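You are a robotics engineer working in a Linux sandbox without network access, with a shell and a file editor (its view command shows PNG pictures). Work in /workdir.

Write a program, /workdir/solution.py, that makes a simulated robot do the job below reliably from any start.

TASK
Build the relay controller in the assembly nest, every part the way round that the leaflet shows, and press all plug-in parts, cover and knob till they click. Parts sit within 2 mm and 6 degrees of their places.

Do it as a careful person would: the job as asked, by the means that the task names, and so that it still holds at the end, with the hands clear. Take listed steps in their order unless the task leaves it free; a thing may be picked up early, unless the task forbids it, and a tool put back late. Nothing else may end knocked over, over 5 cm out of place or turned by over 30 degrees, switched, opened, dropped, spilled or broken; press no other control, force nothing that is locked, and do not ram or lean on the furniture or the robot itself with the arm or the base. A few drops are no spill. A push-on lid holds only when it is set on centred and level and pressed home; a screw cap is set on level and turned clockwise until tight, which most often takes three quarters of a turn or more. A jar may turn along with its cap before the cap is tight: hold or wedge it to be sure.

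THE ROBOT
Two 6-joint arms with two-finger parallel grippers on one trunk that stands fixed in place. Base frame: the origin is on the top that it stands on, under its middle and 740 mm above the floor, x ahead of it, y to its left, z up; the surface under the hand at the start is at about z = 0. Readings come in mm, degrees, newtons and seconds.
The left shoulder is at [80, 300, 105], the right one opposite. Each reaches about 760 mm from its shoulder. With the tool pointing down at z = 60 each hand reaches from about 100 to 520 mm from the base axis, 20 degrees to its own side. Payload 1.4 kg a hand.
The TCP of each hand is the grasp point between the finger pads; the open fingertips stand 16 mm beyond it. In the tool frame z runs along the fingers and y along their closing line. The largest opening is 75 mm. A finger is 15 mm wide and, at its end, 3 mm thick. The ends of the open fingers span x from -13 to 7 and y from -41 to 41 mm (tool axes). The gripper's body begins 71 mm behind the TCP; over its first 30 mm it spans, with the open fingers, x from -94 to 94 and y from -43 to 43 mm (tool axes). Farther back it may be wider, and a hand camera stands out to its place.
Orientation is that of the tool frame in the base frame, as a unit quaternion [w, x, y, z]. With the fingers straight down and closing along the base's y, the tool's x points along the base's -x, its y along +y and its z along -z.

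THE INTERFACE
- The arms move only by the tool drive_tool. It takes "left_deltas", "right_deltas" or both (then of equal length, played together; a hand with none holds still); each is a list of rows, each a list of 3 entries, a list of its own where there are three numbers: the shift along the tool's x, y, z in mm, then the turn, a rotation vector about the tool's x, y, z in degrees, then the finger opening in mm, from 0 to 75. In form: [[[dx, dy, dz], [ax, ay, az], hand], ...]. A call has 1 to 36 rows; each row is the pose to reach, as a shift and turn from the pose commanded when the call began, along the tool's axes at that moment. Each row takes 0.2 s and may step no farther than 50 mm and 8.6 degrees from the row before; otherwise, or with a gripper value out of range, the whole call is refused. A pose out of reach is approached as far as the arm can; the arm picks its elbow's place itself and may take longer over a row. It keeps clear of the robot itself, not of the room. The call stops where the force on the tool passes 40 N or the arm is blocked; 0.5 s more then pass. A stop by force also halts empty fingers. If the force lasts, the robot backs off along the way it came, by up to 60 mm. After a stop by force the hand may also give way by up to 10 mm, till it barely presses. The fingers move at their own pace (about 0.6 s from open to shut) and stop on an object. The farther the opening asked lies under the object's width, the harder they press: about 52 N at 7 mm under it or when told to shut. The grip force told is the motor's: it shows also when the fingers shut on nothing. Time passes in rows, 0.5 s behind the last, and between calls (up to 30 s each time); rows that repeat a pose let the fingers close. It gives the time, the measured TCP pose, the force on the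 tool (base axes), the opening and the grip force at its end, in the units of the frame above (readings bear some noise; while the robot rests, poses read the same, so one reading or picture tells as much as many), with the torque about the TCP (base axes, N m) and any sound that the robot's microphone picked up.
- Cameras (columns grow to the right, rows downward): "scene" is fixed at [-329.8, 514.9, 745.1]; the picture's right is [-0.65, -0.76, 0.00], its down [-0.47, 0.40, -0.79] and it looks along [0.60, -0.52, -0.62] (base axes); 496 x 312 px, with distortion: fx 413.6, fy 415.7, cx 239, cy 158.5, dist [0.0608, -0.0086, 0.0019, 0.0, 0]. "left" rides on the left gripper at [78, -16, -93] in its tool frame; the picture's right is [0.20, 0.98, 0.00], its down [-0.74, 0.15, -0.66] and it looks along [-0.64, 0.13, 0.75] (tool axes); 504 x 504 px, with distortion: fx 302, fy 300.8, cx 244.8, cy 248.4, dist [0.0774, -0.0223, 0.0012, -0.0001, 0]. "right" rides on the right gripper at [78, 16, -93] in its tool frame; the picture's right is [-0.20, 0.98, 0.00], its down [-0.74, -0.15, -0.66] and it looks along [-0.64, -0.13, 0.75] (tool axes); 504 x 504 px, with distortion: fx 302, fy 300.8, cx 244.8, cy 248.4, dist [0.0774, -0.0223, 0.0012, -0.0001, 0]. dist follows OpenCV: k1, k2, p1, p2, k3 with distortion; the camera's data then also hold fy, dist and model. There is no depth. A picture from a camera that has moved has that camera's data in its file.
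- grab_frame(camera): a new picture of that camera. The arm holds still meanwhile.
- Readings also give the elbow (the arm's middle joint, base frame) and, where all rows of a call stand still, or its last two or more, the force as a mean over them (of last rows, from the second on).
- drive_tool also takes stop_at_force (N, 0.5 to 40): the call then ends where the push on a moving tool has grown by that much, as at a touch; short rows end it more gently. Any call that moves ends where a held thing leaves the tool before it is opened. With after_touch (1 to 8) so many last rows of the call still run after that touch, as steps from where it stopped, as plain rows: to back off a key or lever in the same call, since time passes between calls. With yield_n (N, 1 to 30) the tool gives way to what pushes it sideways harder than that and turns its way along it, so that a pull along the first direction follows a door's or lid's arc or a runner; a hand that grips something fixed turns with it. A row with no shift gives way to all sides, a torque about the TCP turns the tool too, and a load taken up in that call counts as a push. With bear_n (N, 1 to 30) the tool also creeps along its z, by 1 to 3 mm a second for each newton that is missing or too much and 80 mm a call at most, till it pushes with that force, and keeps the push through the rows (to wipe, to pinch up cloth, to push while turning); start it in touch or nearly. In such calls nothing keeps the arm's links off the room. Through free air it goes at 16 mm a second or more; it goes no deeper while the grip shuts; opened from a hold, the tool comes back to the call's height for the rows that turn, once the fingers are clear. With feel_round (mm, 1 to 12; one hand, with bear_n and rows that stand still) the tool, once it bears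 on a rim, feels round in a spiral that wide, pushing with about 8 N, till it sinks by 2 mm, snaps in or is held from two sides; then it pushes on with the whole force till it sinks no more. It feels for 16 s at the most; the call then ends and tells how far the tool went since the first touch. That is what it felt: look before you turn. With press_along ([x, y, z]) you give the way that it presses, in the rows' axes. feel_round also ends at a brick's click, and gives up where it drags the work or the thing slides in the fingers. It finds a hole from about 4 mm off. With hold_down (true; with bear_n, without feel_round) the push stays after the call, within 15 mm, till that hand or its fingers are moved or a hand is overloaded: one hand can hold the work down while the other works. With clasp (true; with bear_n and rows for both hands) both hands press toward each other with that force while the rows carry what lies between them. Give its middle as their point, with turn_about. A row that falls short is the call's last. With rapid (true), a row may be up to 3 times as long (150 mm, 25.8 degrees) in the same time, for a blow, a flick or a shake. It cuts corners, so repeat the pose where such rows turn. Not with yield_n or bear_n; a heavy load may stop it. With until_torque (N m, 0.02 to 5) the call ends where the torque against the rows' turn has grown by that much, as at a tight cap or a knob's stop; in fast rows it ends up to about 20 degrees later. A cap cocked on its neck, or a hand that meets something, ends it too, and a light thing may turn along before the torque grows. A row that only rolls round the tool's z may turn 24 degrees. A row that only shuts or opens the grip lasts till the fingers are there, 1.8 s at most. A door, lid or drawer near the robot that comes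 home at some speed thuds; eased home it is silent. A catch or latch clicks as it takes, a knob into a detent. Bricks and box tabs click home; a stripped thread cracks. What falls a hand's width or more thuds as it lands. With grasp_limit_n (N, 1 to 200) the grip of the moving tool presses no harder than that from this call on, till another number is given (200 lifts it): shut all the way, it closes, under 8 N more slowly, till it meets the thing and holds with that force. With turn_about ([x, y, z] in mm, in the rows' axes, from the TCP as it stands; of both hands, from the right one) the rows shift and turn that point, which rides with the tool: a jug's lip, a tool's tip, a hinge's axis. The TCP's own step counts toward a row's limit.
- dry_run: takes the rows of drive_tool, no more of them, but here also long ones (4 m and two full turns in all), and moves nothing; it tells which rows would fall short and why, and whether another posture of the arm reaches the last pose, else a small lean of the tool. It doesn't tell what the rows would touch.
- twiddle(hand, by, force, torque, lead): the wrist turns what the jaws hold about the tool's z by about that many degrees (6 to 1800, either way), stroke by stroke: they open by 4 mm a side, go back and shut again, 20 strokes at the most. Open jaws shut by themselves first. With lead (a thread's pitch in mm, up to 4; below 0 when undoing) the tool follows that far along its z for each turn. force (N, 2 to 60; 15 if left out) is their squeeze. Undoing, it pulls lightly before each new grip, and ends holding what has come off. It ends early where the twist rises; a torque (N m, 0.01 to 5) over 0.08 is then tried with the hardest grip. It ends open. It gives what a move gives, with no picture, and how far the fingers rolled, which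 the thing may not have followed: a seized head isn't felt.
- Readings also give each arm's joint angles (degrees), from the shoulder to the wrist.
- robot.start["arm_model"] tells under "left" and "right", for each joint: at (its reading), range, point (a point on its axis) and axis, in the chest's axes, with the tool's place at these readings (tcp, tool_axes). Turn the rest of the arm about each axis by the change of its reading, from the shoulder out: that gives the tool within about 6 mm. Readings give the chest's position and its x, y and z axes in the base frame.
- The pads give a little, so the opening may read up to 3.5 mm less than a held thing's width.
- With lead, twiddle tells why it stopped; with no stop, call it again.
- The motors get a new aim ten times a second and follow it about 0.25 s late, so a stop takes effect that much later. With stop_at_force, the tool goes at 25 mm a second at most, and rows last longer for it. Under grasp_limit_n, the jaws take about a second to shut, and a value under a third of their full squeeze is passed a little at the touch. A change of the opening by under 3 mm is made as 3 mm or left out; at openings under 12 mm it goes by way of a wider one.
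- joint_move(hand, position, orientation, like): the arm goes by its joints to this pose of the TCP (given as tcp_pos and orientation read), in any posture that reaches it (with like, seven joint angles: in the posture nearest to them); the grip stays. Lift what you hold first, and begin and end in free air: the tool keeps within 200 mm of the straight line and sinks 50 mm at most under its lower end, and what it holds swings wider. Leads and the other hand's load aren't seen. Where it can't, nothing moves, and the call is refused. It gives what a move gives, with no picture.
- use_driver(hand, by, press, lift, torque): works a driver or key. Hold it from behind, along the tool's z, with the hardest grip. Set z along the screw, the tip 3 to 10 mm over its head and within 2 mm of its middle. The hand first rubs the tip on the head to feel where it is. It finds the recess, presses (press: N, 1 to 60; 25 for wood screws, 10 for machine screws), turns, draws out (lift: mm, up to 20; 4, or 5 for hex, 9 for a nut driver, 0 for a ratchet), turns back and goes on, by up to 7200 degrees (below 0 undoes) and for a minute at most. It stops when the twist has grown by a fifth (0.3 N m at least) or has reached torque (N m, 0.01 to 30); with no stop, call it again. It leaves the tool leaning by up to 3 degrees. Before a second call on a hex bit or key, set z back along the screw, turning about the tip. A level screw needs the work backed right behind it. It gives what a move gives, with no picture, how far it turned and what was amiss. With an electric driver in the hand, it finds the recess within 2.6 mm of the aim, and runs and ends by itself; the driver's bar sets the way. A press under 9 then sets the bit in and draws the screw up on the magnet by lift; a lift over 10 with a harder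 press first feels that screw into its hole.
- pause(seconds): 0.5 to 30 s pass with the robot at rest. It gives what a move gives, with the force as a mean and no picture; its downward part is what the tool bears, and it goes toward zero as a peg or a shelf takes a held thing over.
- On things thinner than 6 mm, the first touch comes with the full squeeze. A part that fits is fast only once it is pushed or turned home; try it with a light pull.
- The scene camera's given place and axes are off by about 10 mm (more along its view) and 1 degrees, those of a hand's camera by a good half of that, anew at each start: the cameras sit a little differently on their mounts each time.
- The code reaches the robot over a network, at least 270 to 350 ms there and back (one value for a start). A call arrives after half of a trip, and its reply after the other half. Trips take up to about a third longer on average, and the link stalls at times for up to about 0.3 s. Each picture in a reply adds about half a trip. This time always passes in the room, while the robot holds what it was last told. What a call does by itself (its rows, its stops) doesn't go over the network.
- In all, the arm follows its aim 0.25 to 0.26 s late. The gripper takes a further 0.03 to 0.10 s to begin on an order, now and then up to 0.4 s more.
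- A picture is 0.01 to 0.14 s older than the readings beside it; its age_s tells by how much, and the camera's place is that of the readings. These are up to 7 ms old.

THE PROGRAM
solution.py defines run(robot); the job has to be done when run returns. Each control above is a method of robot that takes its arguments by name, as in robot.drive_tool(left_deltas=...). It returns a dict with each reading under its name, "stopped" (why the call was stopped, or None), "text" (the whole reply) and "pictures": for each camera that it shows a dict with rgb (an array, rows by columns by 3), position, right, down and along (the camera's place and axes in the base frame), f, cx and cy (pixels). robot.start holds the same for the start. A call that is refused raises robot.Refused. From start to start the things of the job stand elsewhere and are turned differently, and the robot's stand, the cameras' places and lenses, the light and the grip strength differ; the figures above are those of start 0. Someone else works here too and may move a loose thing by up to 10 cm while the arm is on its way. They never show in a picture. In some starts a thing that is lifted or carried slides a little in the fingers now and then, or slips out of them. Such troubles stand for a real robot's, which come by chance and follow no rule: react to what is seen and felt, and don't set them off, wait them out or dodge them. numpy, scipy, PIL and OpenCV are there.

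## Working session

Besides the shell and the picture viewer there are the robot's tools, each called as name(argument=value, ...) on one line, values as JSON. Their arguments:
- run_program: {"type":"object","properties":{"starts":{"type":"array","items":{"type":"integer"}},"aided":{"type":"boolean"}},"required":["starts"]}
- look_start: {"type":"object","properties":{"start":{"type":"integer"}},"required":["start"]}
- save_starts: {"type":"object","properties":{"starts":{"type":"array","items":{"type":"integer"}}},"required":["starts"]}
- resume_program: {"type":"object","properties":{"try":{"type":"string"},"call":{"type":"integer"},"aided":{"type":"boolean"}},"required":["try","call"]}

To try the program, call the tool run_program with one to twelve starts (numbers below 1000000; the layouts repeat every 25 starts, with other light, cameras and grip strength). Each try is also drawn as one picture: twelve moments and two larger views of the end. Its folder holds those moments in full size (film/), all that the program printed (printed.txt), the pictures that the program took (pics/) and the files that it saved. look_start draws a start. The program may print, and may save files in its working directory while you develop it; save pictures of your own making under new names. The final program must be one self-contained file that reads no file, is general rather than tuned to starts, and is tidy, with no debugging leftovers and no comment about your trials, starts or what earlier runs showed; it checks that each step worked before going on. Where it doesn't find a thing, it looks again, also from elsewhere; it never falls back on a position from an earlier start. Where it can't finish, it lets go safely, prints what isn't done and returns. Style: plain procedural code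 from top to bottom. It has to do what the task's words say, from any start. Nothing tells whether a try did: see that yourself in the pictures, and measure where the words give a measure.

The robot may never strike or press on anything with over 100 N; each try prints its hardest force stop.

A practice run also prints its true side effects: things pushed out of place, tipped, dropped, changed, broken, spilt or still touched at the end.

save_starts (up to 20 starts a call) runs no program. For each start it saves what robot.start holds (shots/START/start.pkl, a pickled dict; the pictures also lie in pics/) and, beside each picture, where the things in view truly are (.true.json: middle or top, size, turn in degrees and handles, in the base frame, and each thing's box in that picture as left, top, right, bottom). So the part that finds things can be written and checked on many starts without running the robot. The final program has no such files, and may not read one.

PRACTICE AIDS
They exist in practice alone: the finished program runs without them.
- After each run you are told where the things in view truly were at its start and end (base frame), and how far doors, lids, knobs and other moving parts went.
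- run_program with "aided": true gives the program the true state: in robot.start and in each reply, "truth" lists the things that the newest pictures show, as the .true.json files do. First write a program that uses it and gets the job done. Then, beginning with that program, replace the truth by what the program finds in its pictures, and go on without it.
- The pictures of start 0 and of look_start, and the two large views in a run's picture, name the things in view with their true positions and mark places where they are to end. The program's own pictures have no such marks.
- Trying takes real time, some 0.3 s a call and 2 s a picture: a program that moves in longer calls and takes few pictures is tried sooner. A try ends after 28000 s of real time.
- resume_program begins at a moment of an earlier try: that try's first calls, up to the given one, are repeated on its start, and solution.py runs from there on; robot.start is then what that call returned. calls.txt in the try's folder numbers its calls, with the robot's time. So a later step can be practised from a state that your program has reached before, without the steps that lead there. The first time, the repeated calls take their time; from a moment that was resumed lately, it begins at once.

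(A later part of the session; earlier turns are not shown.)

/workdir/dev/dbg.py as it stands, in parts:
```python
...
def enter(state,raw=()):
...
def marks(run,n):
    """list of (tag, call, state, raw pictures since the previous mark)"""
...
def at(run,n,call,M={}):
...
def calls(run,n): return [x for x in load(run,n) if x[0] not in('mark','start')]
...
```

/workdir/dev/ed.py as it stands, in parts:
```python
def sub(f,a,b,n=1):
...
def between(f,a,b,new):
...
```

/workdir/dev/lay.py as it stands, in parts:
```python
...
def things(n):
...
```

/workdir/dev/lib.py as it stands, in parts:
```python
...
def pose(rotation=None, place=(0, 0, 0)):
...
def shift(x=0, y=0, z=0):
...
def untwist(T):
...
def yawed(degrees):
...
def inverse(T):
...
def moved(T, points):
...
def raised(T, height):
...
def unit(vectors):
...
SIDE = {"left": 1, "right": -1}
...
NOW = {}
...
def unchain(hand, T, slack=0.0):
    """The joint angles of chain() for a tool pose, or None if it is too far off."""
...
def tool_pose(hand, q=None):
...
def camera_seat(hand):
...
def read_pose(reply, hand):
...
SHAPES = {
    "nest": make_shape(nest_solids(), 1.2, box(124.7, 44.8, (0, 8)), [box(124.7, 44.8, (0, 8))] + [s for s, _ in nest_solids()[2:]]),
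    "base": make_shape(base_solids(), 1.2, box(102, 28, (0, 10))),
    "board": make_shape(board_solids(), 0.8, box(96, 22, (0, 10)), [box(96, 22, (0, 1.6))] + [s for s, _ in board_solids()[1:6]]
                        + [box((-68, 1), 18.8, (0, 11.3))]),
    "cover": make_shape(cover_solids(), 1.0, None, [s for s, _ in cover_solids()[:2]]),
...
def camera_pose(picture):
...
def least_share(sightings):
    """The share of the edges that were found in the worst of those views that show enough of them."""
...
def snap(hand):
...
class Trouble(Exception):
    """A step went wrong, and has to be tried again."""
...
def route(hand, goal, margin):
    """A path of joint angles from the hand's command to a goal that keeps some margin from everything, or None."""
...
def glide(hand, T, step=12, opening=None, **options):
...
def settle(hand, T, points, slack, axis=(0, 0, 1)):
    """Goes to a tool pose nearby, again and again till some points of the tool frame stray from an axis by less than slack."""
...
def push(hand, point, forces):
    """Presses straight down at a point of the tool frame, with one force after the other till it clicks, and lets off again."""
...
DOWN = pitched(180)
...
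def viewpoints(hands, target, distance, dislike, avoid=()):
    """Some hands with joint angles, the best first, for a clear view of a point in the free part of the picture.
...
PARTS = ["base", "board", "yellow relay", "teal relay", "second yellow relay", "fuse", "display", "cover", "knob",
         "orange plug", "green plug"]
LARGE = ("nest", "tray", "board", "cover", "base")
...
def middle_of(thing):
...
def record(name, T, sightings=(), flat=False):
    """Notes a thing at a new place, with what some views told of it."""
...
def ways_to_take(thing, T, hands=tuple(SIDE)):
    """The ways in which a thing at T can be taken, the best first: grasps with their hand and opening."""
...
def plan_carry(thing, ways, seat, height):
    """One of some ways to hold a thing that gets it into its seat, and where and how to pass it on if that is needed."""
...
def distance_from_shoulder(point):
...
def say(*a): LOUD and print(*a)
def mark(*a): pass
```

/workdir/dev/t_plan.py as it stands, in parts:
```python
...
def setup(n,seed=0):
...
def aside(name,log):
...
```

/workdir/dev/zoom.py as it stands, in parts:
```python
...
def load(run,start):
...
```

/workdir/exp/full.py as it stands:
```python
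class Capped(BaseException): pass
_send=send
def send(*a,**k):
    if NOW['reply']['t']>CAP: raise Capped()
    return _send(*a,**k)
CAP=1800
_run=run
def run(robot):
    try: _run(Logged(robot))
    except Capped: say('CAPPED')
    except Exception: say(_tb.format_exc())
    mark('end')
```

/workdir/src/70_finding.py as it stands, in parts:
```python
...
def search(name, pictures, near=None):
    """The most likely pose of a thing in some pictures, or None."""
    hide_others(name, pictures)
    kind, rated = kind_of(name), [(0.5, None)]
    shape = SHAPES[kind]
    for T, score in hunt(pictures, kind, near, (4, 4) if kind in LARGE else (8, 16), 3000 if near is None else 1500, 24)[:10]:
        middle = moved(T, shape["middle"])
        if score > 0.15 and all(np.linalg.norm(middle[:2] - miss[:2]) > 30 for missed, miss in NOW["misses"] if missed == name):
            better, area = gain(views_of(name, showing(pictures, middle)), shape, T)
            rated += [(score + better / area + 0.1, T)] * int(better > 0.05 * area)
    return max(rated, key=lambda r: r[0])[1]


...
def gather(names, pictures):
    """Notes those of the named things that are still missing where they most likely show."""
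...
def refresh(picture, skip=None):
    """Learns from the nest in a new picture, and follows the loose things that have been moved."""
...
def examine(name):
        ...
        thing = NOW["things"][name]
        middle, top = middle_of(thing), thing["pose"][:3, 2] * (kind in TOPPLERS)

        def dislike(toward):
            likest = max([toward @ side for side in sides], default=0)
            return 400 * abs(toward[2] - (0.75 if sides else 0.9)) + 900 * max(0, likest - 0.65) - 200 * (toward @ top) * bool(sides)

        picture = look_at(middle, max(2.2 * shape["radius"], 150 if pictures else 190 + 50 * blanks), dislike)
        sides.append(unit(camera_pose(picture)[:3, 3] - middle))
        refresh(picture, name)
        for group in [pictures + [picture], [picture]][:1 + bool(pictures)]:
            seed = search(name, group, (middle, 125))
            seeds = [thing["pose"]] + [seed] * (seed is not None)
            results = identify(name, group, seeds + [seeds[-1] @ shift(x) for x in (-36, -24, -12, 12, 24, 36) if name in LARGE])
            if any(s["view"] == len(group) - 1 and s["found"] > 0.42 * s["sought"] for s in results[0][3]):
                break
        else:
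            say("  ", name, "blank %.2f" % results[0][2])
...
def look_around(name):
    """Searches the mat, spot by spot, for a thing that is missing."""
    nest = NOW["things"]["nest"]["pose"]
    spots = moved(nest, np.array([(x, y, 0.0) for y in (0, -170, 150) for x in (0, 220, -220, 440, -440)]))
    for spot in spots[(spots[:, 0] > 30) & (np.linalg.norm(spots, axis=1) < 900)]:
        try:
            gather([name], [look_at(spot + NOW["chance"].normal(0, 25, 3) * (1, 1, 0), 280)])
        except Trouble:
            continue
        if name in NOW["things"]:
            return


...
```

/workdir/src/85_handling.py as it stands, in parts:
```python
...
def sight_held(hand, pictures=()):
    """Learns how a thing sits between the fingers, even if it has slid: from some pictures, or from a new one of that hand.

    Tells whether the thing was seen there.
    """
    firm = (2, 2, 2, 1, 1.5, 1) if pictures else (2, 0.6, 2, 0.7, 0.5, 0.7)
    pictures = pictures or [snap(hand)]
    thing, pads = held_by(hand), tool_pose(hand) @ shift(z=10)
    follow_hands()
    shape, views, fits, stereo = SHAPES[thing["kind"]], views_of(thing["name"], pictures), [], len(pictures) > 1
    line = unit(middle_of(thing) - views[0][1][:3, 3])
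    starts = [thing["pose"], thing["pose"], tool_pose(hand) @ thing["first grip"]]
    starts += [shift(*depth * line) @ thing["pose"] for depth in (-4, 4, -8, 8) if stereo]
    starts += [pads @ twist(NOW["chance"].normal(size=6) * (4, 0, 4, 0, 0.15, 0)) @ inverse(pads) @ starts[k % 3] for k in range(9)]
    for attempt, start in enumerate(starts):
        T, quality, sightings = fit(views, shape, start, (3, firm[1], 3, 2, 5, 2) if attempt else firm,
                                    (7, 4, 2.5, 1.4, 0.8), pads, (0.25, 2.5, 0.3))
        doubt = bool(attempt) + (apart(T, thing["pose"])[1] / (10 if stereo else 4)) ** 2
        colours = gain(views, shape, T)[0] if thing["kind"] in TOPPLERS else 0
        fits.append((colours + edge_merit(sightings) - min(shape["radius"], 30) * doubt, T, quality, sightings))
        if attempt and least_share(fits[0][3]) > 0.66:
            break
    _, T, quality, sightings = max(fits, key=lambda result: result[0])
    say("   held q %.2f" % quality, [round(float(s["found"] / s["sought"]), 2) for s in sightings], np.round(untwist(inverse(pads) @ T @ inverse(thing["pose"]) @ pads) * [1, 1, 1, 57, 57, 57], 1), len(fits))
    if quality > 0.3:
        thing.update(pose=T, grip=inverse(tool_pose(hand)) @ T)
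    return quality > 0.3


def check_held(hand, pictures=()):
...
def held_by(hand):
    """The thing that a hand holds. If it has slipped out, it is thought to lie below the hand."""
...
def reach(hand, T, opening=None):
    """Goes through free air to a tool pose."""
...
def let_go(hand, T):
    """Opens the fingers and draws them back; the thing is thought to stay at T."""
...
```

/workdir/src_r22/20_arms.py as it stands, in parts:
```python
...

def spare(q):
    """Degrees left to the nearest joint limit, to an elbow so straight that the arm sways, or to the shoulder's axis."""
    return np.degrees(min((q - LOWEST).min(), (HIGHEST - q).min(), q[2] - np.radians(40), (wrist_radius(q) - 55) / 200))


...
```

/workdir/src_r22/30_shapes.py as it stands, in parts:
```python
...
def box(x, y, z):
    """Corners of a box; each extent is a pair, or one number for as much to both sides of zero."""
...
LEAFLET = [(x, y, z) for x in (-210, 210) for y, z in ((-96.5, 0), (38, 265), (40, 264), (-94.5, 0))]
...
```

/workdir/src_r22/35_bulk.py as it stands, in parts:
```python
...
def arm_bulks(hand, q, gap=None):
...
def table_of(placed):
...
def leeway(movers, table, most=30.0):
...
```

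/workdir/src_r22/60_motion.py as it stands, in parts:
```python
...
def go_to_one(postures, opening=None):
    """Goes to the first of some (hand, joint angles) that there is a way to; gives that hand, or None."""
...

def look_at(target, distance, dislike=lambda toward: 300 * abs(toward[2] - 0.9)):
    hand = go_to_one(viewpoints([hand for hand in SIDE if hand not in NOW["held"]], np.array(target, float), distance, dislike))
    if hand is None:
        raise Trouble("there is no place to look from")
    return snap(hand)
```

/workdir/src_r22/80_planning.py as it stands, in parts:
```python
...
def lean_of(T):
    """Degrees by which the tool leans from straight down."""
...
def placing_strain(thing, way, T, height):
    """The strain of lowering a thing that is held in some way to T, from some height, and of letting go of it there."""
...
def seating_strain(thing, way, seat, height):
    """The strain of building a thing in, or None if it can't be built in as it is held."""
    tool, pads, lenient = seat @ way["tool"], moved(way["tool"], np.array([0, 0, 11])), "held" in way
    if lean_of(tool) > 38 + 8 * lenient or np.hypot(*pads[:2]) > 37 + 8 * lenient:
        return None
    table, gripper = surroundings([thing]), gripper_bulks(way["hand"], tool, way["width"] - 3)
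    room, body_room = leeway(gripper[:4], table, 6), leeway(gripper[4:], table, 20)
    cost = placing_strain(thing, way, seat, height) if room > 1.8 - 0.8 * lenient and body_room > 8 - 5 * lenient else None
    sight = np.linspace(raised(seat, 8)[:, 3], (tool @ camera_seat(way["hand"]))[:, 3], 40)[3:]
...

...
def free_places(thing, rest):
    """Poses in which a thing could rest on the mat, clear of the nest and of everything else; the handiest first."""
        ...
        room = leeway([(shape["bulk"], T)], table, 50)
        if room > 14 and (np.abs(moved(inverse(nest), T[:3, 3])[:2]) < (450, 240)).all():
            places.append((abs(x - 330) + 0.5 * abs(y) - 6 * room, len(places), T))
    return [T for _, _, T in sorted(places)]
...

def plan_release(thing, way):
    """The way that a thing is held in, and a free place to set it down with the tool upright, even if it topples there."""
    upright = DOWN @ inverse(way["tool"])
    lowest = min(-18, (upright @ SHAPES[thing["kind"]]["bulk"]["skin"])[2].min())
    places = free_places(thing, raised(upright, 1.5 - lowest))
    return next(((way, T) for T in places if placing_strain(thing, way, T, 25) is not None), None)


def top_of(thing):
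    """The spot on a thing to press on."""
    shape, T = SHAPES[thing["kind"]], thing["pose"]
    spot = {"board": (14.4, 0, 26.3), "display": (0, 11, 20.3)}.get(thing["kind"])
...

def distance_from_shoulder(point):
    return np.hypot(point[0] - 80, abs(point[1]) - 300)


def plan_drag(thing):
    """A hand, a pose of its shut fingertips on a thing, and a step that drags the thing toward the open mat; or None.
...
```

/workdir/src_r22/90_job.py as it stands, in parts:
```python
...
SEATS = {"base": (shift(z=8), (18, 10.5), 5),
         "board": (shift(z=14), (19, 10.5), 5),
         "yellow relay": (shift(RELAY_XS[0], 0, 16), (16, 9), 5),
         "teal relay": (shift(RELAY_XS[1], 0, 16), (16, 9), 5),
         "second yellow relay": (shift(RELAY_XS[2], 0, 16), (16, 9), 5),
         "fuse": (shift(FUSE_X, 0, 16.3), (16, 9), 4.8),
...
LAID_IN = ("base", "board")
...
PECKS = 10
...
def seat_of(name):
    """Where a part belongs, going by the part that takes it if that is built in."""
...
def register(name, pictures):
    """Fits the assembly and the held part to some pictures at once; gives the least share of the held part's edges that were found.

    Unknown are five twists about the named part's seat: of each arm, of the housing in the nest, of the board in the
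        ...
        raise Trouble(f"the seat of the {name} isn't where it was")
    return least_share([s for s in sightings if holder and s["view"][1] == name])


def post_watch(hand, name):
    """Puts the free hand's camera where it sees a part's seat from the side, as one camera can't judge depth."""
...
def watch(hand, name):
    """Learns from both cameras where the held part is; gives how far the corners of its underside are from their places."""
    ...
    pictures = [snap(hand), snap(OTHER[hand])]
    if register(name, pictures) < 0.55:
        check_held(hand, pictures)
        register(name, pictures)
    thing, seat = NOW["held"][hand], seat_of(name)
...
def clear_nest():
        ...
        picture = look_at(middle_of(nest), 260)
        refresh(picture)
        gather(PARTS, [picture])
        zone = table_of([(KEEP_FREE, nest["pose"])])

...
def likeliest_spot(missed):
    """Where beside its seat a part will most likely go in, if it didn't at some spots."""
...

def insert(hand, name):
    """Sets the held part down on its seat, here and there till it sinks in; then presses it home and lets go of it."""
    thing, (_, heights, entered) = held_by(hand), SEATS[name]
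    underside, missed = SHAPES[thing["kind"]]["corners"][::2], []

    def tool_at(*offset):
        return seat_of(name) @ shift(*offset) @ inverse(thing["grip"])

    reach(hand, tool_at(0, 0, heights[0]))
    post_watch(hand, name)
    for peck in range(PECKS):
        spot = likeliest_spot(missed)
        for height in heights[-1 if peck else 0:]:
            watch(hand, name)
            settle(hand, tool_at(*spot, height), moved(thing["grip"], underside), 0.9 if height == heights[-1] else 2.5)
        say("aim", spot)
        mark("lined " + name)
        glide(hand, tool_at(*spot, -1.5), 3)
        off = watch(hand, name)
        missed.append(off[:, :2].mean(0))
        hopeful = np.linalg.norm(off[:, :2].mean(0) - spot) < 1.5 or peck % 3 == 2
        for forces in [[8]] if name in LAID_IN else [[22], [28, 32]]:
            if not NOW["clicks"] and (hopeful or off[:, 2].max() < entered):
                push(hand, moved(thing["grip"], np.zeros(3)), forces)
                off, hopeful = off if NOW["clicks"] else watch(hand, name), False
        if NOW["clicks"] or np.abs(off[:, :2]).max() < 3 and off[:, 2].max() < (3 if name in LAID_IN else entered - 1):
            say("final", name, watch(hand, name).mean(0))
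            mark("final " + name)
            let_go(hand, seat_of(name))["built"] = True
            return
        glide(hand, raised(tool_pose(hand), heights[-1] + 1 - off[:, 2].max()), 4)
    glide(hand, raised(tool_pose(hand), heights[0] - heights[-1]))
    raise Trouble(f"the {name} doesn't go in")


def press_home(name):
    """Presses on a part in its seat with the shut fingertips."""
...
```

View /workdir/v/a.png

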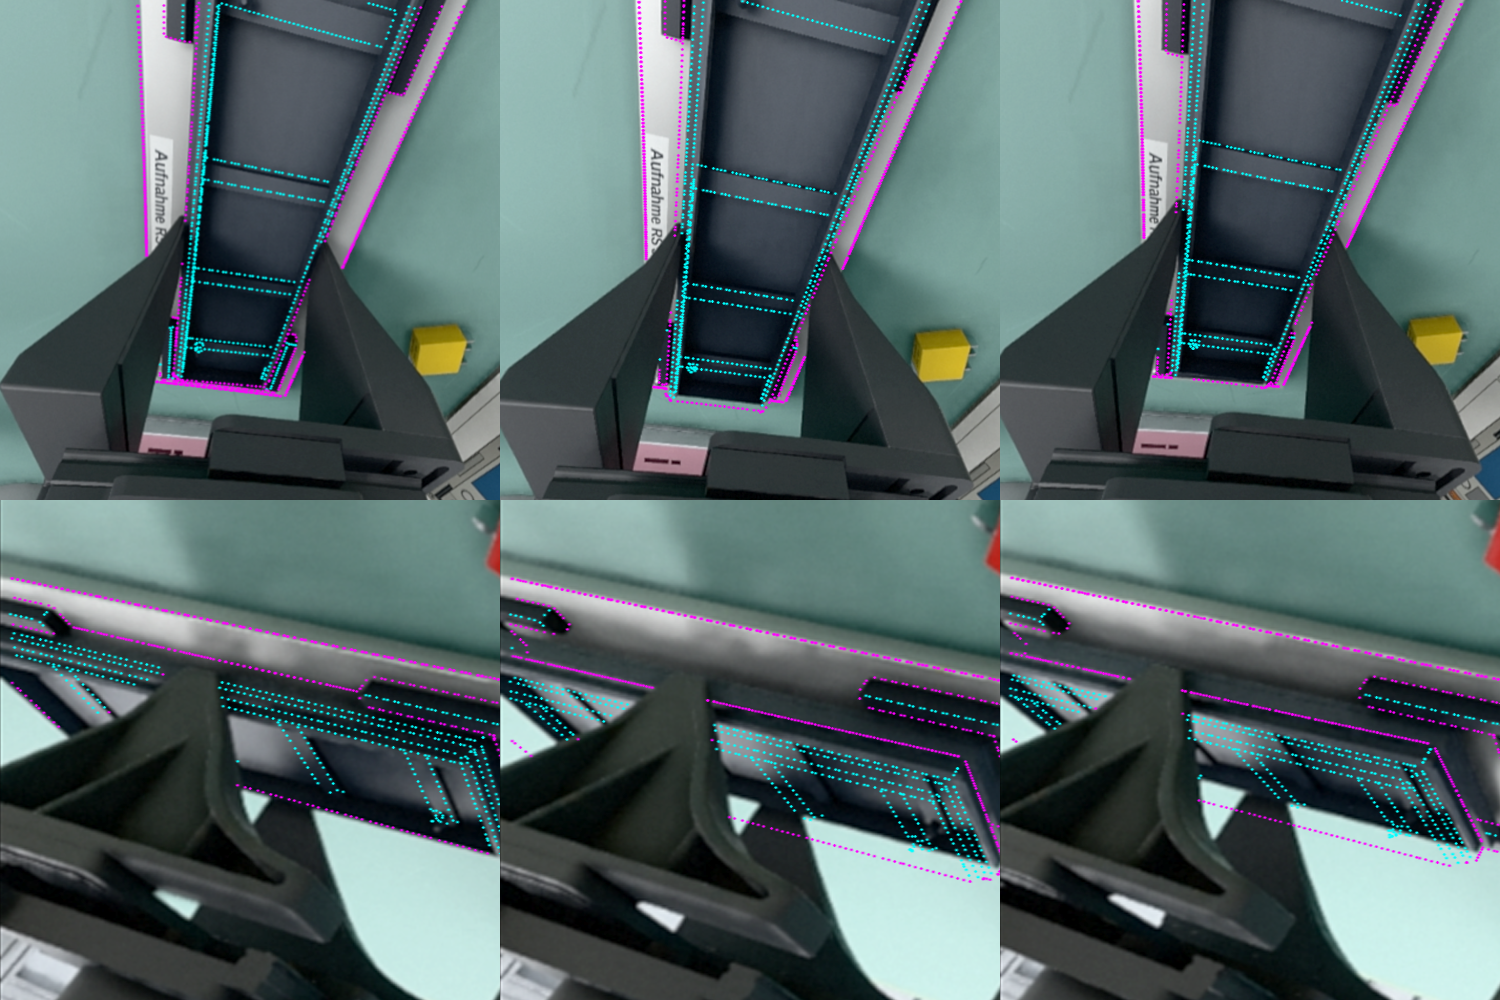

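```bash
cd /workdir/dev && python - <<'E'
from ed import *
sub('90_job.py','''gives the least share of the held part's edges that were found.
''','''gives what each picture showed of the held part.
''')
sub('90_job.py','''    return least_share([s for s in sightings if holder and s["view"][1] == name])
''','''    return [s for s in sightings if holder and s["view"][1] == name]
''')
sub('90_job.py','''    if register(name, pictures) < 0.55:
        check_held(hand, pictures)
''','''    telling = 1 if name in LARGE else 2
    if least_share(register(name, pictures)[:telling]) < 0.55:
        check_held(hand, pictures[:telling])
''')
sub('85_handling.py','''    firm = (2, 2, 2, 1, 1.5, 1) if pictures else (2, 0.6, 2, 0.7, 0.5, 0.7)
    pictures = pictures or [snap(hand)]
''','''    pictures = pictures or [snap(hand)]
''')
sub('85_handling.py','''    line = unit(middle_of(thing) - views[0][1][:3, 3])
''','''    firm = (2, 2, 2, 1, 1.5, 1) if stereo else (2, 0.6, 2, 0.7, 0.5, 0.7)
    line = unit(middle_of(thing) - views[0][1][:3, 3])
''')
between('90_job.py','def insert(hand, name):','def press_home','''def insert(hand, name):
    """Sets the held part down on its seat, here and there till it sinks in; then presses it home and lets go of it."""
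    thing, (_, heights, entered) = held_by(hand), SEATS[name]
    underside, missed, drift = SHAPES[thing["kind"]]["corners"][::2], [], np.zeros(2)

    def tool_at(*offset):
        return seat_of(name) @ shift(*offset) @ inverse(thing["grip"])

    reach(hand, tool_at(0, 0, heights[0]))
    post_watch(hand, name)
    for peck in range(PECKS):
        aim = likeliest_spot(missed) - drift
        for height in heights[-1 if peck else 0:]:
            watch(hand, name)
            settle(hand, tool_at(*aim, height), moved(thing["grip"], underside), 0.9 if height == heights[-1] else 2.5)
        say("aim", aim)
        mark("lined " + name)
        glide(hand, tool_at(*aim, -1.5), 3)
        off = watch(hand, name)
        missed.append(off[:, :2].mean(0))
        drift += ((missed[-1] - aim).clip(-3, 3) - drift) / (peck + 2.5)
        for step, forces in enumerate([[8]] if name in LAID_IN else [[22], [28, 32]]):
            if not NOW["clicks"] and (off[:, 2].max() < entered or step == 0 and np.abs(missed[-1]).max() < 3):
                push(hand, moved(thing["grip"], np.zeros(3)), forces)
                off = off if NOW["clicks"] else watch(hand, name)
        if NOW["clicks"] or np.abs(off[:, :2]).max() < 3 and off[:, 2].max() < (3 if name in LAID_IN else entered - 1):
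            say("final", name, watch(hand, name).mean(0))
            mark("final " + name)
            let_go(hand, seat_of(name))["built"] = True
            return
        glide(hand, raised(tool_pose(hand), heights[-1] + 1 - off[:, 2].max()), 4)
    glide(hand, raised(tool_pose(hand), heights[0] - heights[-1]))
    raise Trouble(f"the {name} doesn't go in")


''')
sub('80_planning.py','''    if lean_of(tool) > 38 + 8 * lenient or np.hypot(*pads[:2]) > 37 + 8 * lenient:
        return None
''','''    stretched = np.hypot(seat[0, 3] - 80, seat[1, 3] - 300 * SIDE[way["hand"]]) > 480 + NOW["doubt"]
    if stretched or lean_of(tool) > 38 + 8 * lenient or np.hypot(*pads[:2]) > 37 + 8 * lenient:
        return None
''')
between('80_planning.py','def plan_release','def top_of','''def plan_release(thing, way):
    """The way that a thing is held in, and a free place to set it down, with the tool upright or as it is, even if it topples there."""
    for turn in (DOWN @ inverse(way["tool"]), pose(thing["pose"][:3, :3])):
        lowest = np.vstack([moved(turn @ way["tool"], np.array([0, 0, 18])), (turn @ SHAPES[thing["kind"]]["bulk"]["skin"])[:3].T])[:, 2].min()
        for T in free_places(thing, raised(turn, 1.5 - lowest)):
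            if placing_strain(thing, way, T, 25) is not None:
                return way, T
    return None


''')
E
cd .. && ./build.sh exp/full.py && cd dev && K=base N=5 python t_seq.py 22 303 305 309 312 315 317| cut -c1-150 | head -50
```

```text
303 101 base
    [-1.5 -2.7 13.4 -0.3 -0.4  0.6]   0.6s
    [ 0.5 -0.9 16.1 -0.2 -0.2  0.1]   0.7s
  * [-0.9  0.6  2.7 -1.9  1.  -0.2]   0.6s
    [-0.7  0.8  8.4 -0.5  1.1 -0.6]   0.6s
  * [-10.6   1.4   5.8   0.1   0.8   0.3]   0.7s
     stack
303 233 base
    [-0.5 -2.3 17.6 -0.5 -0.4  0.4]   0.7s
    [ 0.3 -0.5 16.4 -0.3 -0.1 -0. ]   0.7s
  * [ 0.3  0.   0.3  0.3 -0.  -0.3]   0.7s
    [ 0.3 -0.   0.4  0.4 -0.  -0.3]   0.7s
    [ 0.4 -0.   0.3  0.4 -0.  -0.2]   0.7s
     stack
305 87 base
    [-0.2 -1.5 18.9 -0.3  0.1  0. ]   0.7s
    [-0.4 -1.8 16.4 -0.2  0.   0. ]   0.7s
  * [-0.2  0.3  0.8  0.1  0.1  0. ]   0.7s
    [-0.2  0.2  0.8  0.2  0.1  0. ]   0.7s
    [-0.2  0.2  0.8  0.2  0.1  0. ]   0.6s
     stack
309 81 base
    [-0.7 -1.2 19.4 -0.2 -0.5  0.1]   0.7s
    [-1.   0.3 16.5 -0.1 -0.   0.1]   0.7s
  * [ 0.2  0.5  0.5  0.3  0.1 -0. ]   0.7s
    [ 0.4  0.3  0.3  0.2 -0.1 -0. ]   0.7s
    [ 0.4  0.3  0.3  0.3 -0.1 -0. ]   0.7s
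     stack
312 53 base
    [-0.3 -0.5 18.5 -0.6 -0.4  0.6]   0.6s
    [ 0.2 -0.7 16.  -0.1 -0.  -0.1]   0.6s
  * [ 0.2 -0.   0.7  0.1 -0.1 -0.1]   0.6s
    [-0.3 -0.   0.5  0.1  0.1 -0.1]   0.6s
    [-0.4 -0.1  0.5  0.1  0.1 -0.1]   0.6s
     stack
315 51 base
    [-2.3 -0.1 19.1 -1.   0.5 -0.3]   0.6s
    [-0.2 -0.7 15.9 -0.2  0.4 -0. ]   0.7s
  * [ 0.5 -0.1  1.2  0.4 -0.1  0. ]   0.6s
    [ 0.4 -0.2  0.9  0.3  0.1 -0. ]   0.6s
    [ 0.5 -0.2  0.8  0.3  0.1 -0. ]   0.6s
     stack
317 72 base
    [ 1.  -3.7 17.7  0.4  0.   0.2]   0.6s
    [ 1.7 -0.2 17.2 -0.  -0.2  0.1]   0.5s
  * [ 0.5  0.2  0.6 -0.2 -0.2  0.2]   0.5s
    [ 0.6  0.4  0.4  0.2 -0.1  0.1]   0.6s
    [ 0.5  0.3  0.4  0.2 -0.2  0.1]   0.5s
     stack
```

```bash
cd /workdir/dev && ./brief.sh 22 309 | cut -c1-700; cat > t_view.py <<'E'
from t_plan import *
for n in map(int,sys.argv[1:]):
    setup(n); out=[]
    for name in PARTS:
        if name not in NOW['things']: continue
        th=NOW['things'][name]; m=middle_of(th)
        if distance_from_shoulder(m)<520: continue
        sides=[]; o=[]
        for k in range(2):
            def dislike(toward):
                likest = max([toward @ side for side in sides], default=0)
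                return 400 * abs(toward[2] - (0.75 if sides else 0.9)) + 900 * max(0, likest - 0.65)
            t=time.time(); V=viewpoints(list(SIDE),m,max(2.2*SHAPES[th['kind']]['radius'],150 if k else 190),dislike)
            if not V: o.append('NONE'); break
            h,q=V[0]; e=(tool_pose(h,q)@camera_seat(h))[:3,3]-m; sides.append(unit(e))
            o.append('d%d z%.2f n%d %.1fs'%(np.linalg.norm(e),unit(e)[2],len(V),time.time()-t))
        out.append('%s(%d,%d) %s%s'%(name,*m[:2],' '.join(o),' a%d'%np.degrees(np.arccos(min(1,sides[0]@sides[1]))) if len(sides)>1 else ''))
    print(n,'; '.join(out))
E
python t_view.py 9 17 21 2 3
```

```text
== /workdir/runs/022_start309
 [28 move yellow relay] [59 move base] => base @106/196s pecks 1 pushes 1
 => board @145/255s pecks 1 pushes 1
 snap => yellow relay @187/331s pecks 1 pushes 1
 [193 drag] [204 drag] [214 drag] [225 move teal relay] snap => teal relay @336/599s pecks 5 pushes 5
 [340 move second yellow relay] snap => second yellow relay @411/739s pecks 2 pushes 2
 [415 move fuse] snap => fuse @493/892s pecks 1 pushes 2
 {493 there is no place to look from} {493 there is no place to look from} {496 there is no place to look from} {496 there is no place to look from} {496 there is no place to look from} {498 there is no place to look from} {498 there is no place to look from} {498 there is no place to look from} {500 there is no place to look from} {500 there is no place to look from} 
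9 teal relay(762,-305) d189 z0.64 n40 0.4s d149 z0.56 n39 0.5s a60; display(781,-450) d189 z0.64 n40 0.5s d149 z0.41 n25 0.5s a49; knob(744,-120) d227 z0.72 n31 0.6s d224 z0.44 n11 0.6s a38
17 board(637,308) d216 z0.89 n40 0.2s d216 z0.61 n40 0.3s a58; cover(805,235) d236 z0.64 n40 0.5s d236 z0.64 n40 0.6s a36
21 cover(797,282) d236 z0.64 n40 0.5s d236 z0.53 n40 0.6s a38
2 cover(775,286) d236 z0.64 n40 0.5s d236 z0.56 n40 0.6s a60
3 board(620,334) d216 z0.89 n40 0.2s d216 z0.61 n40 0.3s a58; cover(772,282) d236 z0.64 n40 0.5s d236 z0.56 n40 0.6s a60
```

```bash
cd /workdir/dev && python - <<'E'
from dbg import *
at(22,309,496)
for k,t in NOW['things'].items(): print(k,middle_of(t).round(),end='; ')
m=middle_of(NOW['things']['display'])
V=viewpoints(list(SIDE),m,190,lambda t:400*abs(t[2]-.9))
print(len(V))
for h,q in V[:3]: print(h,np.degrees(q),route(h,q,8))
ms=[x for x in marks(22,309)]
for tag,c,st,raw in ms:
    if tag.startswith(('survey','built')) and 'display' in st['things']: print(tag,middle_of(st['things']['display']).round())
E
```

```text
nest [ 390. -194.    4.]; tray [ 574. -392.    7.]; board [ 389. -194.   19.]; cover [322. -21.  19.]; base [ 389. -194.   13.]; leaflet [544.  32. 133.]; bin [ 903. -314.   29.]; yellow relay [ 348. -152.   34.]; teal relay [ 360. -165.   34.]; second yellow relay [ 373. -178.   34.]; fuse [ 384. -189.   32.]; orange plug [ 520. -208.    3.]; green plug [ 340. -328.    7.]; display [ 986. -404.    4.]; 0
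survey [ 986. -404.    4.]
built base [ 986. -404.    4.]
built board [ 986. -404.    4.]
built yellow relay [ 986. -404.    4.]
built teal relay [ 986. -404.    4.]
built second yellow relay [ 986. -404.    4.]
built fuse [ 986. -404.    4.]
```

```bash
cd /workdir/dev && cat ../src/35_bulk.py | sed -n 1,76p | grep -n -i -E "leaflet|def |WALL|FIXT" ; grep -n -i "leaflet" ../src/30_shapes.py; grep -i leaflet ../runs/022_start303/*.txt | grep -v dbg | cut -c1-250 | head; python - <<'E'
from dbg import *
from lay import things
print([ (t['centre'],t['yaw'],t['size']) for k,t in things(3) if k=='leaflet'])
L=calls(22,303); M=marks(22,303)
enter(M[0][2]); lf=NOW['things']['leaflet']; print(lf['pose'][:3,3],middle_of(lf),np.degrees(np.arctan2(lf['pose'][1,0],lf['pose'][0,0])))
enter(M[-1][2]); lf=NOW['things']['leaflet']
tab=table_of([(SHAPES['leaflet']['bulk'],lf['pose'])]); out=[]
for i,(n,k,r) in enumerate(L,1):
    if n=='grab_frame' or not isinstance(r,dict) or 'left_tcp_pos' not in r: continue
    for h in SIDE:
        if h+'_deltas' in k:
            q=unchain(h,read_pose(r,h),1); NOW['gap'][h]=r[h+'_finger_gap']; d=leeway(arm_bulks(h,q),tab,60)
            if d<30: out.append('%d%s:%d'%(i,h[0],d))
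print(out)
E
```

```text
7:FIXTURES = make_bulk([box((14, 86), span(300 * side, 100), (0, 22)) for side in (-1, 1)]
11:WALL = make_bulk([box(2000, (100, 200), 2000)], 4000)
19:def finger_bulks(side):
28:def link_bulks(frames):
32:def gripper_bulks(hand, T, gap):
38:def held_bulks(hand, T):
43:def arm_bulks(hand, q, gap=None):
48:def table_of(placed):
52:def surroundings(skip=(), floor=0):
53:    """The table of the mat, the robot's fixed parts, the wall behind the leaflet and all things at rest but those to skip."""
55:    return table_of([(FLOOR, shift(z=floor)), (FIXTURES, np.eye(4))] + [(SHAPES[t["kind"]]["bulk"], t["pose"]) for t in things]
56:                    + [(WALL, t["pose"]) for t in things if t["kind"] == "leaflet"])
59:def leeways(movers, table, most=30.0):
69:def leeway(movers, table, most=30.0):
73:def arm_leeways(hand, q, table, most=30.0, gap=None):
165:LEAFLET = [(x, y, z) for x in (-210, 210) for y, z in ((-96.5, 0), (38, 265), (40, 264), (-94.5, 0))]
183:    "leaflet": make_shape([(LEAFLET, "pale")], 3.0, None, [LEAFLET + box(210, (0, 96.5), (0, 0))]),
[([556.0, -34.0, 133.0], -134.0, [420.0, 193.0, 265.0])]
[549.69 -35.64   0.19] [528.9  -16.41 132.68] -132.89674504809304
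['59l:26', '60l:25', '77l:24', '78l:22', '309r:28', '310r:26', '311r:13', '312r:14', '313r:14', '314r:25', '536r:27', '538r:27', '539r:26', '540r:27', '543r:25', '545r:5', '547r:1', '548r:0', '549r:0', '550r:4', '551r:4', '552r:8', '800r:26', '801r:27', '802r:27', '882l:15', '884l:8', '885l:7', '975r:28', '977r:15', '978r:16', '979r:23']
```

```bash
cd /workdir/dev && python - <<'E'
from ed import *
sub('80_planning.py','''        if room > 14 and (np.abs(moved(inverse(nest), T[:3, 3])[:2]) < (450, 240)).all():
''','''        if room > 14 and (np.abs(moved(inverse(nest) @ T, shape["middle"])[:2] + (0, 55)) < (450, 185)).all():
''')
sub('30_shapes.py','[LEAFLET + box(210, (0, 96.5), (0, 0))]','[[(1.03 * x, y - 8, z) for x, y, z in LEAFLET] + box(216, (0, 96.5), (0, 0))]')
between('60_motion.py','def look_at',None,'''def look_at(target, distance, dislike=lambda toward: 300 * abs(toward[2] - 0.9)):
    """A picture of a place from a free hand, or None if there is nowhere to look from."""
    hand = go_to_one(viewpoints([hand for hand in SIDE if hand not in NOW["held"]], np.array(target, float), distance, dislike))
    return hand and snap(hand)
''')
sub('70_finding.py','''        sides.append(unit(camera_pose(picture)[:3, 3] - middle))
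''','''        if picture is None:
            return False
        sides.append(unit(camera_pose(picture)[:3, 3] - middle))
''')
sub('70_finding.py','''for y in (0, -170, 150) for x''','''for y in (0, -170, 150, 290) for x''')
sub('70_finding.py','''        try:
            gather([name], [look_at(spot + NOW["chance"].normal(0, 25, 3) * (1, 1, 0), 280)])
        except Trouble:
            continue
''','''        picture = look_at(spot + NOW["chance"].normal(0, 25, 3) * (1, 1, 0), 280)
        gather(PARTS, [picture] if picture else [])
''')
sub('70_finding.py','''        if score > 0.15 and all(''','''        in_reach = name not in PARTS or distance_from_shoulder(middle) < 820
        if score > 0.15 and in_reach and all(''')
sub('90_job.py','''        refresh(picture)
        gather(PARTS, [picture])
''','''        if picture is None:
            break
        refresh(picture)
        gather(PARTS, [picture])
''')
sub('80_planning.py','''def distance_from_shoulder(point):
    return np.hypot(point[0] - 80, abs(point[1]) - 300)


''','')
sub('20_arms.py','''def spare(q):''','''def distance_from_shoulder(point, hands=tuple(SIDE)):
    return min(np.hypot(point[0] - 80, point[1] - 300 * SIDE[hand]) for hand in hands)


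def spare(q):''')
sub('80_planning.py','''np.hypot(seat[0, 3] - 80, seat[1, 3] - 300 * SIDE[way["hand"]]) > 480''','''distance_from_shoulder(seat[:3, 3], [way["hand"]]) > 480''')
E
cd .. && ./build.sh exp/full.py && cd dev && (timeout 560 python t_plan.py 0 1 2 3 4 5 6 7 8 9 10 11 12 > /tmp/a.txt 2>&1 & timeout 560 python t_plan.py 13 14 15 16 17 18 19 20 21 22 23 24 > /tmp/b.txt 2>&1; wait); cat /tmp/a.txt /tmp/b.txt | sed 's/ [0-9]*s;/;/g; s/second yellow relay/Y2/g; s/yellow relay/Y/g; s/ relay//g; s/ plug//g; s/(\([0-9-]*,[0-9-]*\))//g' | cut -c1-260
```

```text
0 24s display:move; orange:move; green:movez 1s | view far 285 angle 49 elev 59 x 0.8 routes 1 [33, 23, 5, 18, 20, 49, 4, 27, 37, 11, 20]
1 20s green? | view far 361 angle 61 elev 37 x 0.9 routes 1 [48, 8, 0, 13, 15, 46, 10, 24, 6, 34, 31]
2 23s fuse:move; display:move; cover:drag50,move 1s | view far 285 angle 37 elev 39 x 0.9 routes 1 [32, 8, 0, 11, 11, 51, 4, 18, 22, 17, 20]
3 26s clear Y:movez; clear fuse:movez; board:move; teal:movez; cover:drag68,drag50,drag42,drag29; knob:move; orange:move 1s | view far 285 angle 32 elev 39 x 0.9 routes 1 [35, 8, 0, 11, 11, 62, 4, 21, 15, 20, 34]
4 19s board:move; fuse?; green:movez 1s | view far 361 angle 30 elev 67 x 0.9 routes 1 [32, 8, 16, 11, 11, 51, 4, 45, 6, 20, 18]
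5 18s clear fuse:movez; orange:move; green:move 1s | view far 285 angle 62 elev 63 x 0.9 routes 1 [32, 8, 0, 11, 11, 46, 12, 27, 16, 5, 5]
6 23s base:move; board:move; Y:move; orange:move 1s | view far 285 angle 60 elev 40 x 0.7 routes 1 [33, 23, 5, 20, 20, 49, 4, 27, 33, 13, 15]
7 20s Y2:move; fuse:move; cover:move; green:movez 1s | view far 361 angle 29 elev 38 x 0.9 routes 1 [32, 52, 5, 11, 11, 62, 4, 18, 41, 5, 20]
8 24s clear Y:movez; teal:move; fuse:movez; cover:drag56,move 1s | view far 361 angle 28 elev 45 x 0.9 routes 1 [35, 52, 0, 11, 37, 51, 4, 20, 6, 5, 16]
9 25s base:move; teal:drag56,drag42,drag29,move; Y2:move; fuse:move; display:drag68,drag68,drag56,drag42,move; knob:STUCK; orange:movez; green:move 1s | view far 360 angle 34 elev 35 x 0.9 routes 1 [46, 8, 0, 15, 15, 46, 10, 31, 20, 5]
10 18s clear teal:movez; fuse?; cover:drag29; knob:move; green:move 1s | view far 285 angle 37 elev 32 x 0.9 routes 1 [32, 8, 0, 11, 11, 51, 4, 21, 6, 5, 18]
11 19s Y2?; orange:movez; green:move 1s | view far 285 angle 71 elev 39 x 0.8 routes 1 [32, 23, 5, 20, 21, 49, 4, 27, 6, 11, 20]
12 14s Y2?; cover:move; knob:move; orange:movez; green:movez 1s | view far 285 angle 58 elev 37 x 0.9 routes 1 [12, 8, 0, 11, 11, 40, 4, 15, 12, 34, 5]
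13 21s teal:movez; knob:drag14; orange:movez 1s | view far 285 angle 71 elev 72 x 0.9 routes 1 [32, 23, 5, 18, 37, 57, 4, 27, 6, 13, 20]
14 23s board:move; teal:move; Y2:move; fuse:move; cover:move; green:movez 1s | view far 285 angle 37 elev 39 x 0.9 routes 1 [35, 8, 5, 11, 11, 51, 28, 20, 6, 5, 20]
15 33s base:move; Y:movez; display:move; green:drag14,move 2s | view far 285 angle 62 elev 39 x 0.8 routes 1 [32, 8, 0, 15, 15, 46, 10, 27, 13, 20, 38]
16 20s Y2:move; fuse:move; cover:move 1s | view far 361 angle 29 elev 45 x 0.9 routes 1 [35, 52, 0, 11, 11, 51, 10, 20, 41, 5, 16]
17 23s board:move; teal:movez; cover:drag68,drag56,drag42,drag29,move 2s | view far 361 angle 34 elev 45 x 0.9 routes 1 [32, 8, 0, 16, 11, 62, 10, 18, 6, 5, 16]
18 22s clear Y:movez; board:move; cover:drag56,move; orange:move; green:move 1s | view far 360 angle 31 elev 38 x 0.9 routes 1 [32, 8, 0, 11, 11, 46, 4, 22, 41, 5, 20]
19 21s Y:move; display:move 1s | view far 361 angle 62 elev 38 x 0.9 routes 1 [48, 8, 0, 13, 15, 46, 4, 15, 6, 17, 5]
20 25s base:move; Y:movez; teal?; fuse:movez; display:move; orange:drag14 1s | view far 285 angle 66 elev 49 x 0.8 routes 1 [32, 8, 0, 18, 15, 59, 9, 21, 13, 20, 15]
21 19s board:move; teal?; teal:move; cover:drag68,drag50,drag42,drag29,drag14 1s | view far 361 angle 37 elev 31 x 0.9 routes 1 [32, 8, 16, 11, 11, 51, 4, 18, 6, 5, 20]
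22 26s cover:move; knob:move; orange:movez 1s | view far 285 angle 71 elev 59 x 0.8 routes 1 [32, 23, 5, 20, 20, 47, 4, 23, 28, 11, 34]
23 19s clear green:drag0,drag0; base:move; knob:move 1s | view far 360 angle 68 elev 46 x 0.8 routes 1 [32, 11, 0, 15, 15, 46, 4, 27, 6, 38, 15]
24 19s teal:move; Y2:move; cover:drag50,move; green:drag29,drag50,drag50,drag50,drag50,drag50 4s | view far 360 angle 31 elev 39 x 0.9 routes 1 [35, 39, 5, 11, 11, 51, 10, 20, 22, 5]
```

```bash
cd /workdir/dev && python - <<'E'
from t_plan import *
for n,name in ((9,'knob'),(24,'green plug')):
    setup(n); th=NOW['things'][name]; lf=NOW['things']['leaflet']['pose']; nest=NOW['things']['nest']['pose']
    print(n,middle_of(th),'in leaflet',moved(inverse(lf),middle_of(th)),'in nest',moved(inverse(nest),middle_of(th)),'d',distance_from_shoulder(middle_of(th)))
    print({k:round(float(leeway([(SHAPES[th['kind']]['bulk'],th['pose'])],table_of([(SHAPES[t['kind']]['bulk'],t['pose'])]),80))) for k,t in NOW['things'].items() if k!=name})
E
cat maps.py | head -30; sed -n 1,18p ../src/35_bulk.py
```

```text
9 [ 744.  -120.     7.9] in leaflet [246.11 -19.27   7.9 ] in nest [190.8  291.33   7.9 ] d 687.9651153946688
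{'base': 80, 'board': 80, 'yellow relay': 80, 'teal relay': 80, 'second yellow relay': 80, 'fuse': 80, 'green plug': 80, 'orange plug': 80, 'display': 80, 'cover': 80, 'tray': 80, 'leaflet': 18, 'bin': 80, 'nest': 80}
24 [ 364.   -219.      6.43] in leaflet [257.98 -32.74   6.43] in nest [277.78 262.34   6.43] d 295.3252444339969
{'base': 80, 'board': 80, 'yellow relay': 80, 'teal relay': 80, 'second yellow relay': 80, 'fuse': 68, 'orange plug': 80, 'display': 80, 'cover': 80, 'knob': 79, 'bin': 80, 'tray': 80, 'leaflet': 26, 'nest': 80}
from t_plan import *
import lay
lay.SH['rework bin']='bin'
COL={'nest':(150,150,150),'base':(60,60,60),'board':(0,0,255),'cover':(0,160,255),'yellow relay':(220,190,0),'teal relay':(0,170,170),'fuse':(255,0,0),'orange plug':(255,120,0),'green plug':(0,200,0),'display':(0,90,40),'knob':(120,0,120),'tray':(255,150,200),'bin':(0,0,0),'leaflet':(100,100,255)}
def draw(S=0.3,t=''):
    W,H=int(1500*S),int(1050*S); im=np.full((H,W,3),255,np.uint8)
    px=lambda p:(np.stack([750-p[...,1],950-p[...,0]],-1)*S).round().astype(np.int32)
    for s in (1,-1):
        for r in (675,737): cv2.circle(im,tuple(map(int,px(np.array([80,300*s])))),int(r*S),(225,225,225),1)
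    for c in FIXTURES['clouds']: cv2.polylines(im,[cv2.convexHull(px(c))],True,(90,90,90),1)
    for th in NOW['things'].values():
        cv2.polylines(im,[cv2.convexHull(px(moved(th['pose'],SHAPES[th['kind']]['corners'])))],True,COL[th['kind']],1+(th['kind'] in TOPPLERS))
    return label(im,t)
if __name__=='__main__':
    ims=[]
    for n in map(int,sys.argv[1:]):
        setup(n); ims.append(draw(t=n))
    while len(ims)%4: ims.append(ims[0]*0)
    cv2.imwrite('../v/a.png',np.vstack([np.hstack(ims[i:i+4]) for i in range(0,len(ims),4)])[...,::-1])
# ---------------------------------------------------------------- keeping clear
# What moves is a list of (bulk, pose). What it must keep clear of is a table of planes, 12 for each convex solid.

LINKS = [(frame, make_bulk([cloud], 45, 8)) for frame, cloud in [
    (0, box(40, 40, (-90, 35))), (1, box(33, 40, (-33, 297))), (2, box(33, 38, 33) + box((-90, -30), 33, (30, 70))),
    (2, box((-90, -30), 36, (30, 275))), (3, box((-98, 35), 33, (20, 105))), (4, box(32, 32, (-30, 60)))]]
FIXTURES = make_bulk([box((14, 86), span(300 * side, 100), (0, 22)) for side in (-1, 1)]
                     + [drum(0, 0, 54, (0, 75), 10), drum(0, 0, 34, (0, 900), 8)], 200, 3)
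PILLARS = {hand: make_bulk([drum(60, 300 * side, 60, (0, 420), 10)], 200) for hand, side in SIDE.items()}
FLOOR = make_bulk([box(2000, 2000, (-100, 0))], 4000)
WALL = make_bulk([box(2000, (100, 200), 2000)], 4000)
MARK = make_bulk([box((-125, -111), 10, (7, 9))])
RAIL = make_bulk([box((-94, 7), 43, (-84, -64)), box((-80, 2), 43, (-102, -84))], 18, 3)
MOTOR = make_bulk([drum(-44, 0, 31, (-170, -100), 10)], 25, 4)
LENS = make_bulk([box(12, 12, (-28, 2))], 10, 3)
STALK = make_bulk([box((-16, 78), 6, (-122, -104))], 15, 3)
```

look_start(start=9)

```text
t: 0.0
left_tcp_pos: [306.0, 296.8, 127.2]
left_orientation: [-0.006, -0.001, 1.0, -0.003]
left_contact_force: [0.2, 0.0, 0.7]
left_ft_torque: [-0.01, 0.01, 0.02]
left_finger_gap: 74.9
left_grip_force: 0.1
left_joint angles: [0.5, 4.5, 0.0, 99.6, 76.6, 89.7, 0.5]
left_elbow: [100.9, 300.0, 368.2]
right_tcp_pos: [399.4, -295.9, 118.3]
right_orientation: [-0.01, 0.003, 1.0, 0.003]
right_contact_force: [-1.2, 0.3, 0.2]
right_ft_torque: [0.0, -0.02, -0.01]
right_finger_gap: 74.9
right_grip_force: 0.0
right_joint angles: [0.4, 26.3, 0.0, 74.0, 81.0, 89.7, 0.8]
right_elbow: [197.2, -298.9, 342.0]
chest position: [-0.0, 0.1, 105.2]
chest axes: [[1.0, 0.0, 0.0], [0.0, 1.0, 0.0], [0.0, 0.0, 1.0]]
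pictures: runs/023_start9/pics/000_scene.png, runs/023_start9/pics/000_right.png, runs/023_start9/pics/000_left.png
```

View /workdir/runs/023_start9/pics/000_scene.png

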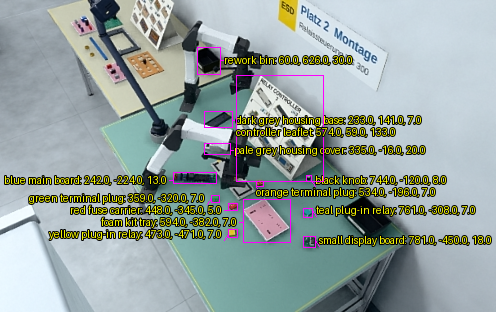

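```bash
cd /workdir/dev && python maps.py 9 24 15 13 && cp ../v/a.png ../v/b.png
```

```text
(no output)
```

View /workdir/v/b.png

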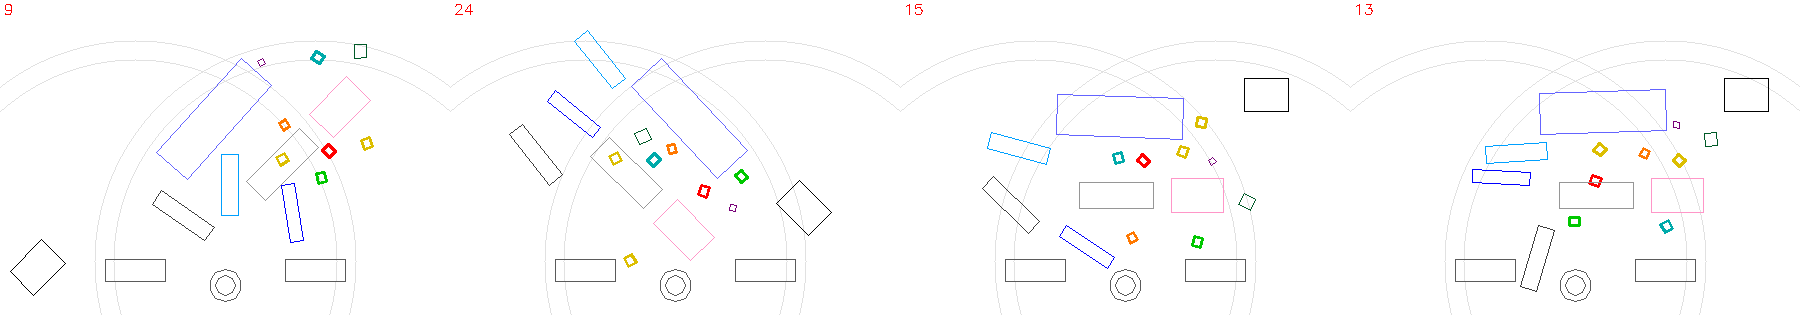

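```bash
cd /workdir/dev && python - <<'E'
from ed import *
sub('30_shapes.py','[[(1.03 * x, y - 8, z) for x, y, z in LEAFLET] + box(216, (0, 96.5), (0, 0))]','[[(x, y - 5, z) for x, y, z in LEAFLET] + box(210, (0, 96.5), (0, 0))]')
E
cd .. && ./build.sh exp/full.py && cd dev && cat > t_one.py <<'E'
from t_plan import *
def one(n,name,seed,dx,dy=0,doubt=0):
    setup(n,seed); NOW['chance']=np.random.default_rng(seed); NOW['doubt']=doubt; lf=NOW['things']['leaflet']; lf['pose']=lf['pose']@shift(dx,dy)
    for k in PARTS[:PARTS.index(name)]: record(k,seat_of(k))['built']=True
    log=[]
    for _ in range(9):
        th=NOW['things'][name]; plan=plan_carry(th,ways_to_take(th,th['pose']),seat_of(name),SEATS[name][1][0])
        if plan or not aside(name,log): break
    return ','.join(log).replace('drag','d')+(' OK' if plan else ' FAIL')
if __name__=='__main__':
  for n,name in ((9,'knob'),(24,'green plug'),(13,'knob')):
    for dx in (-8,0,8,14): print(n,dx,[one(n,name,s,dx) for s in (0,1)],flush=True)
E
python t_one.py; python - <<'E'
from dbg import *
from lay import things
import glob
for d in sorted(glob.glob('../runs/02[012]_start*')):
    run,n=int(d[8:11]),int(d.split('start')[1])
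    try:
        L=load(run,n); st=next(r for name,k,r in L if name=='mark')
    except Exception as e: continue
    t=[t for k,t in things(n%25) if k=='leaflet']
    if t:
        T=shift(*t[0]['centre'][:2])@yawed(t[0]['yaw']); print(n,np.round(untwist(inverse(T)@st['things']['leaflet']['pose'])[[0,1,5]]*[1,1,57]),end='; ')
    del L
E
```

```text
9 -8 ['d68,d50,d42,d29 OK', 'd68,d50,d42,d29 OK']
9 0 ['d68,d50,d42,d29 OK', 'd68,d50,d42,d29 OK']
9 8 ['STUCK FAIL', 'STUCK FAIL']
9 14 ['STUCK FAIL', 'STUCK FAIL']
24 -8 ['move OK', 'move OK']
24 0 ['move OK', 'move OK']
24 8 ['d29,d50,d50,d50,d50,d50,d50,d50,d50 FAIL', 'd29,d50,d50,d50,d50,d50,d50,d50,d50 FAIL']
24 14 ['d29,d50,d50,d50,d50,d50,d50,d50,d50 FAIL', 'd29,d50,d50,d50,d50,d50,d50,d50,d50 FAIL']
13 -8 ['d14 OK', 'd14 OK']
13 0 ['d14 OK', 'd14 OK']
13 8 ['d14 OK', 'd14 OK']
13 14 ['d14 OK', 'd14 OK']
101 [-13.  -7.   1.]; 102 [ 7. -2. -2.]; 111 [ 4. -7. -0.]; 115 [ 2.  0. -2.]; 120 [-12.  -5.   3.]; 122 [ 3. -0.  0.]; 200 [ -2. -10.   1.]; 202 [ 7. -4. -2.]; 203 [ 7. -4.  1.]; 209 [ -4. -15.  -1.]; 215 [ 5. -4. -3.]; 222 [4. 0. 1.]; 303 [ 6. -3.  1.]; 305 [ 3.  1. -1.]; 309 [ -5. -12.   1.]; 312 [-4. -2.  2.]; 315 [ 7.  2. -3.]; 317 [-8.  9.  1.]; 
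```

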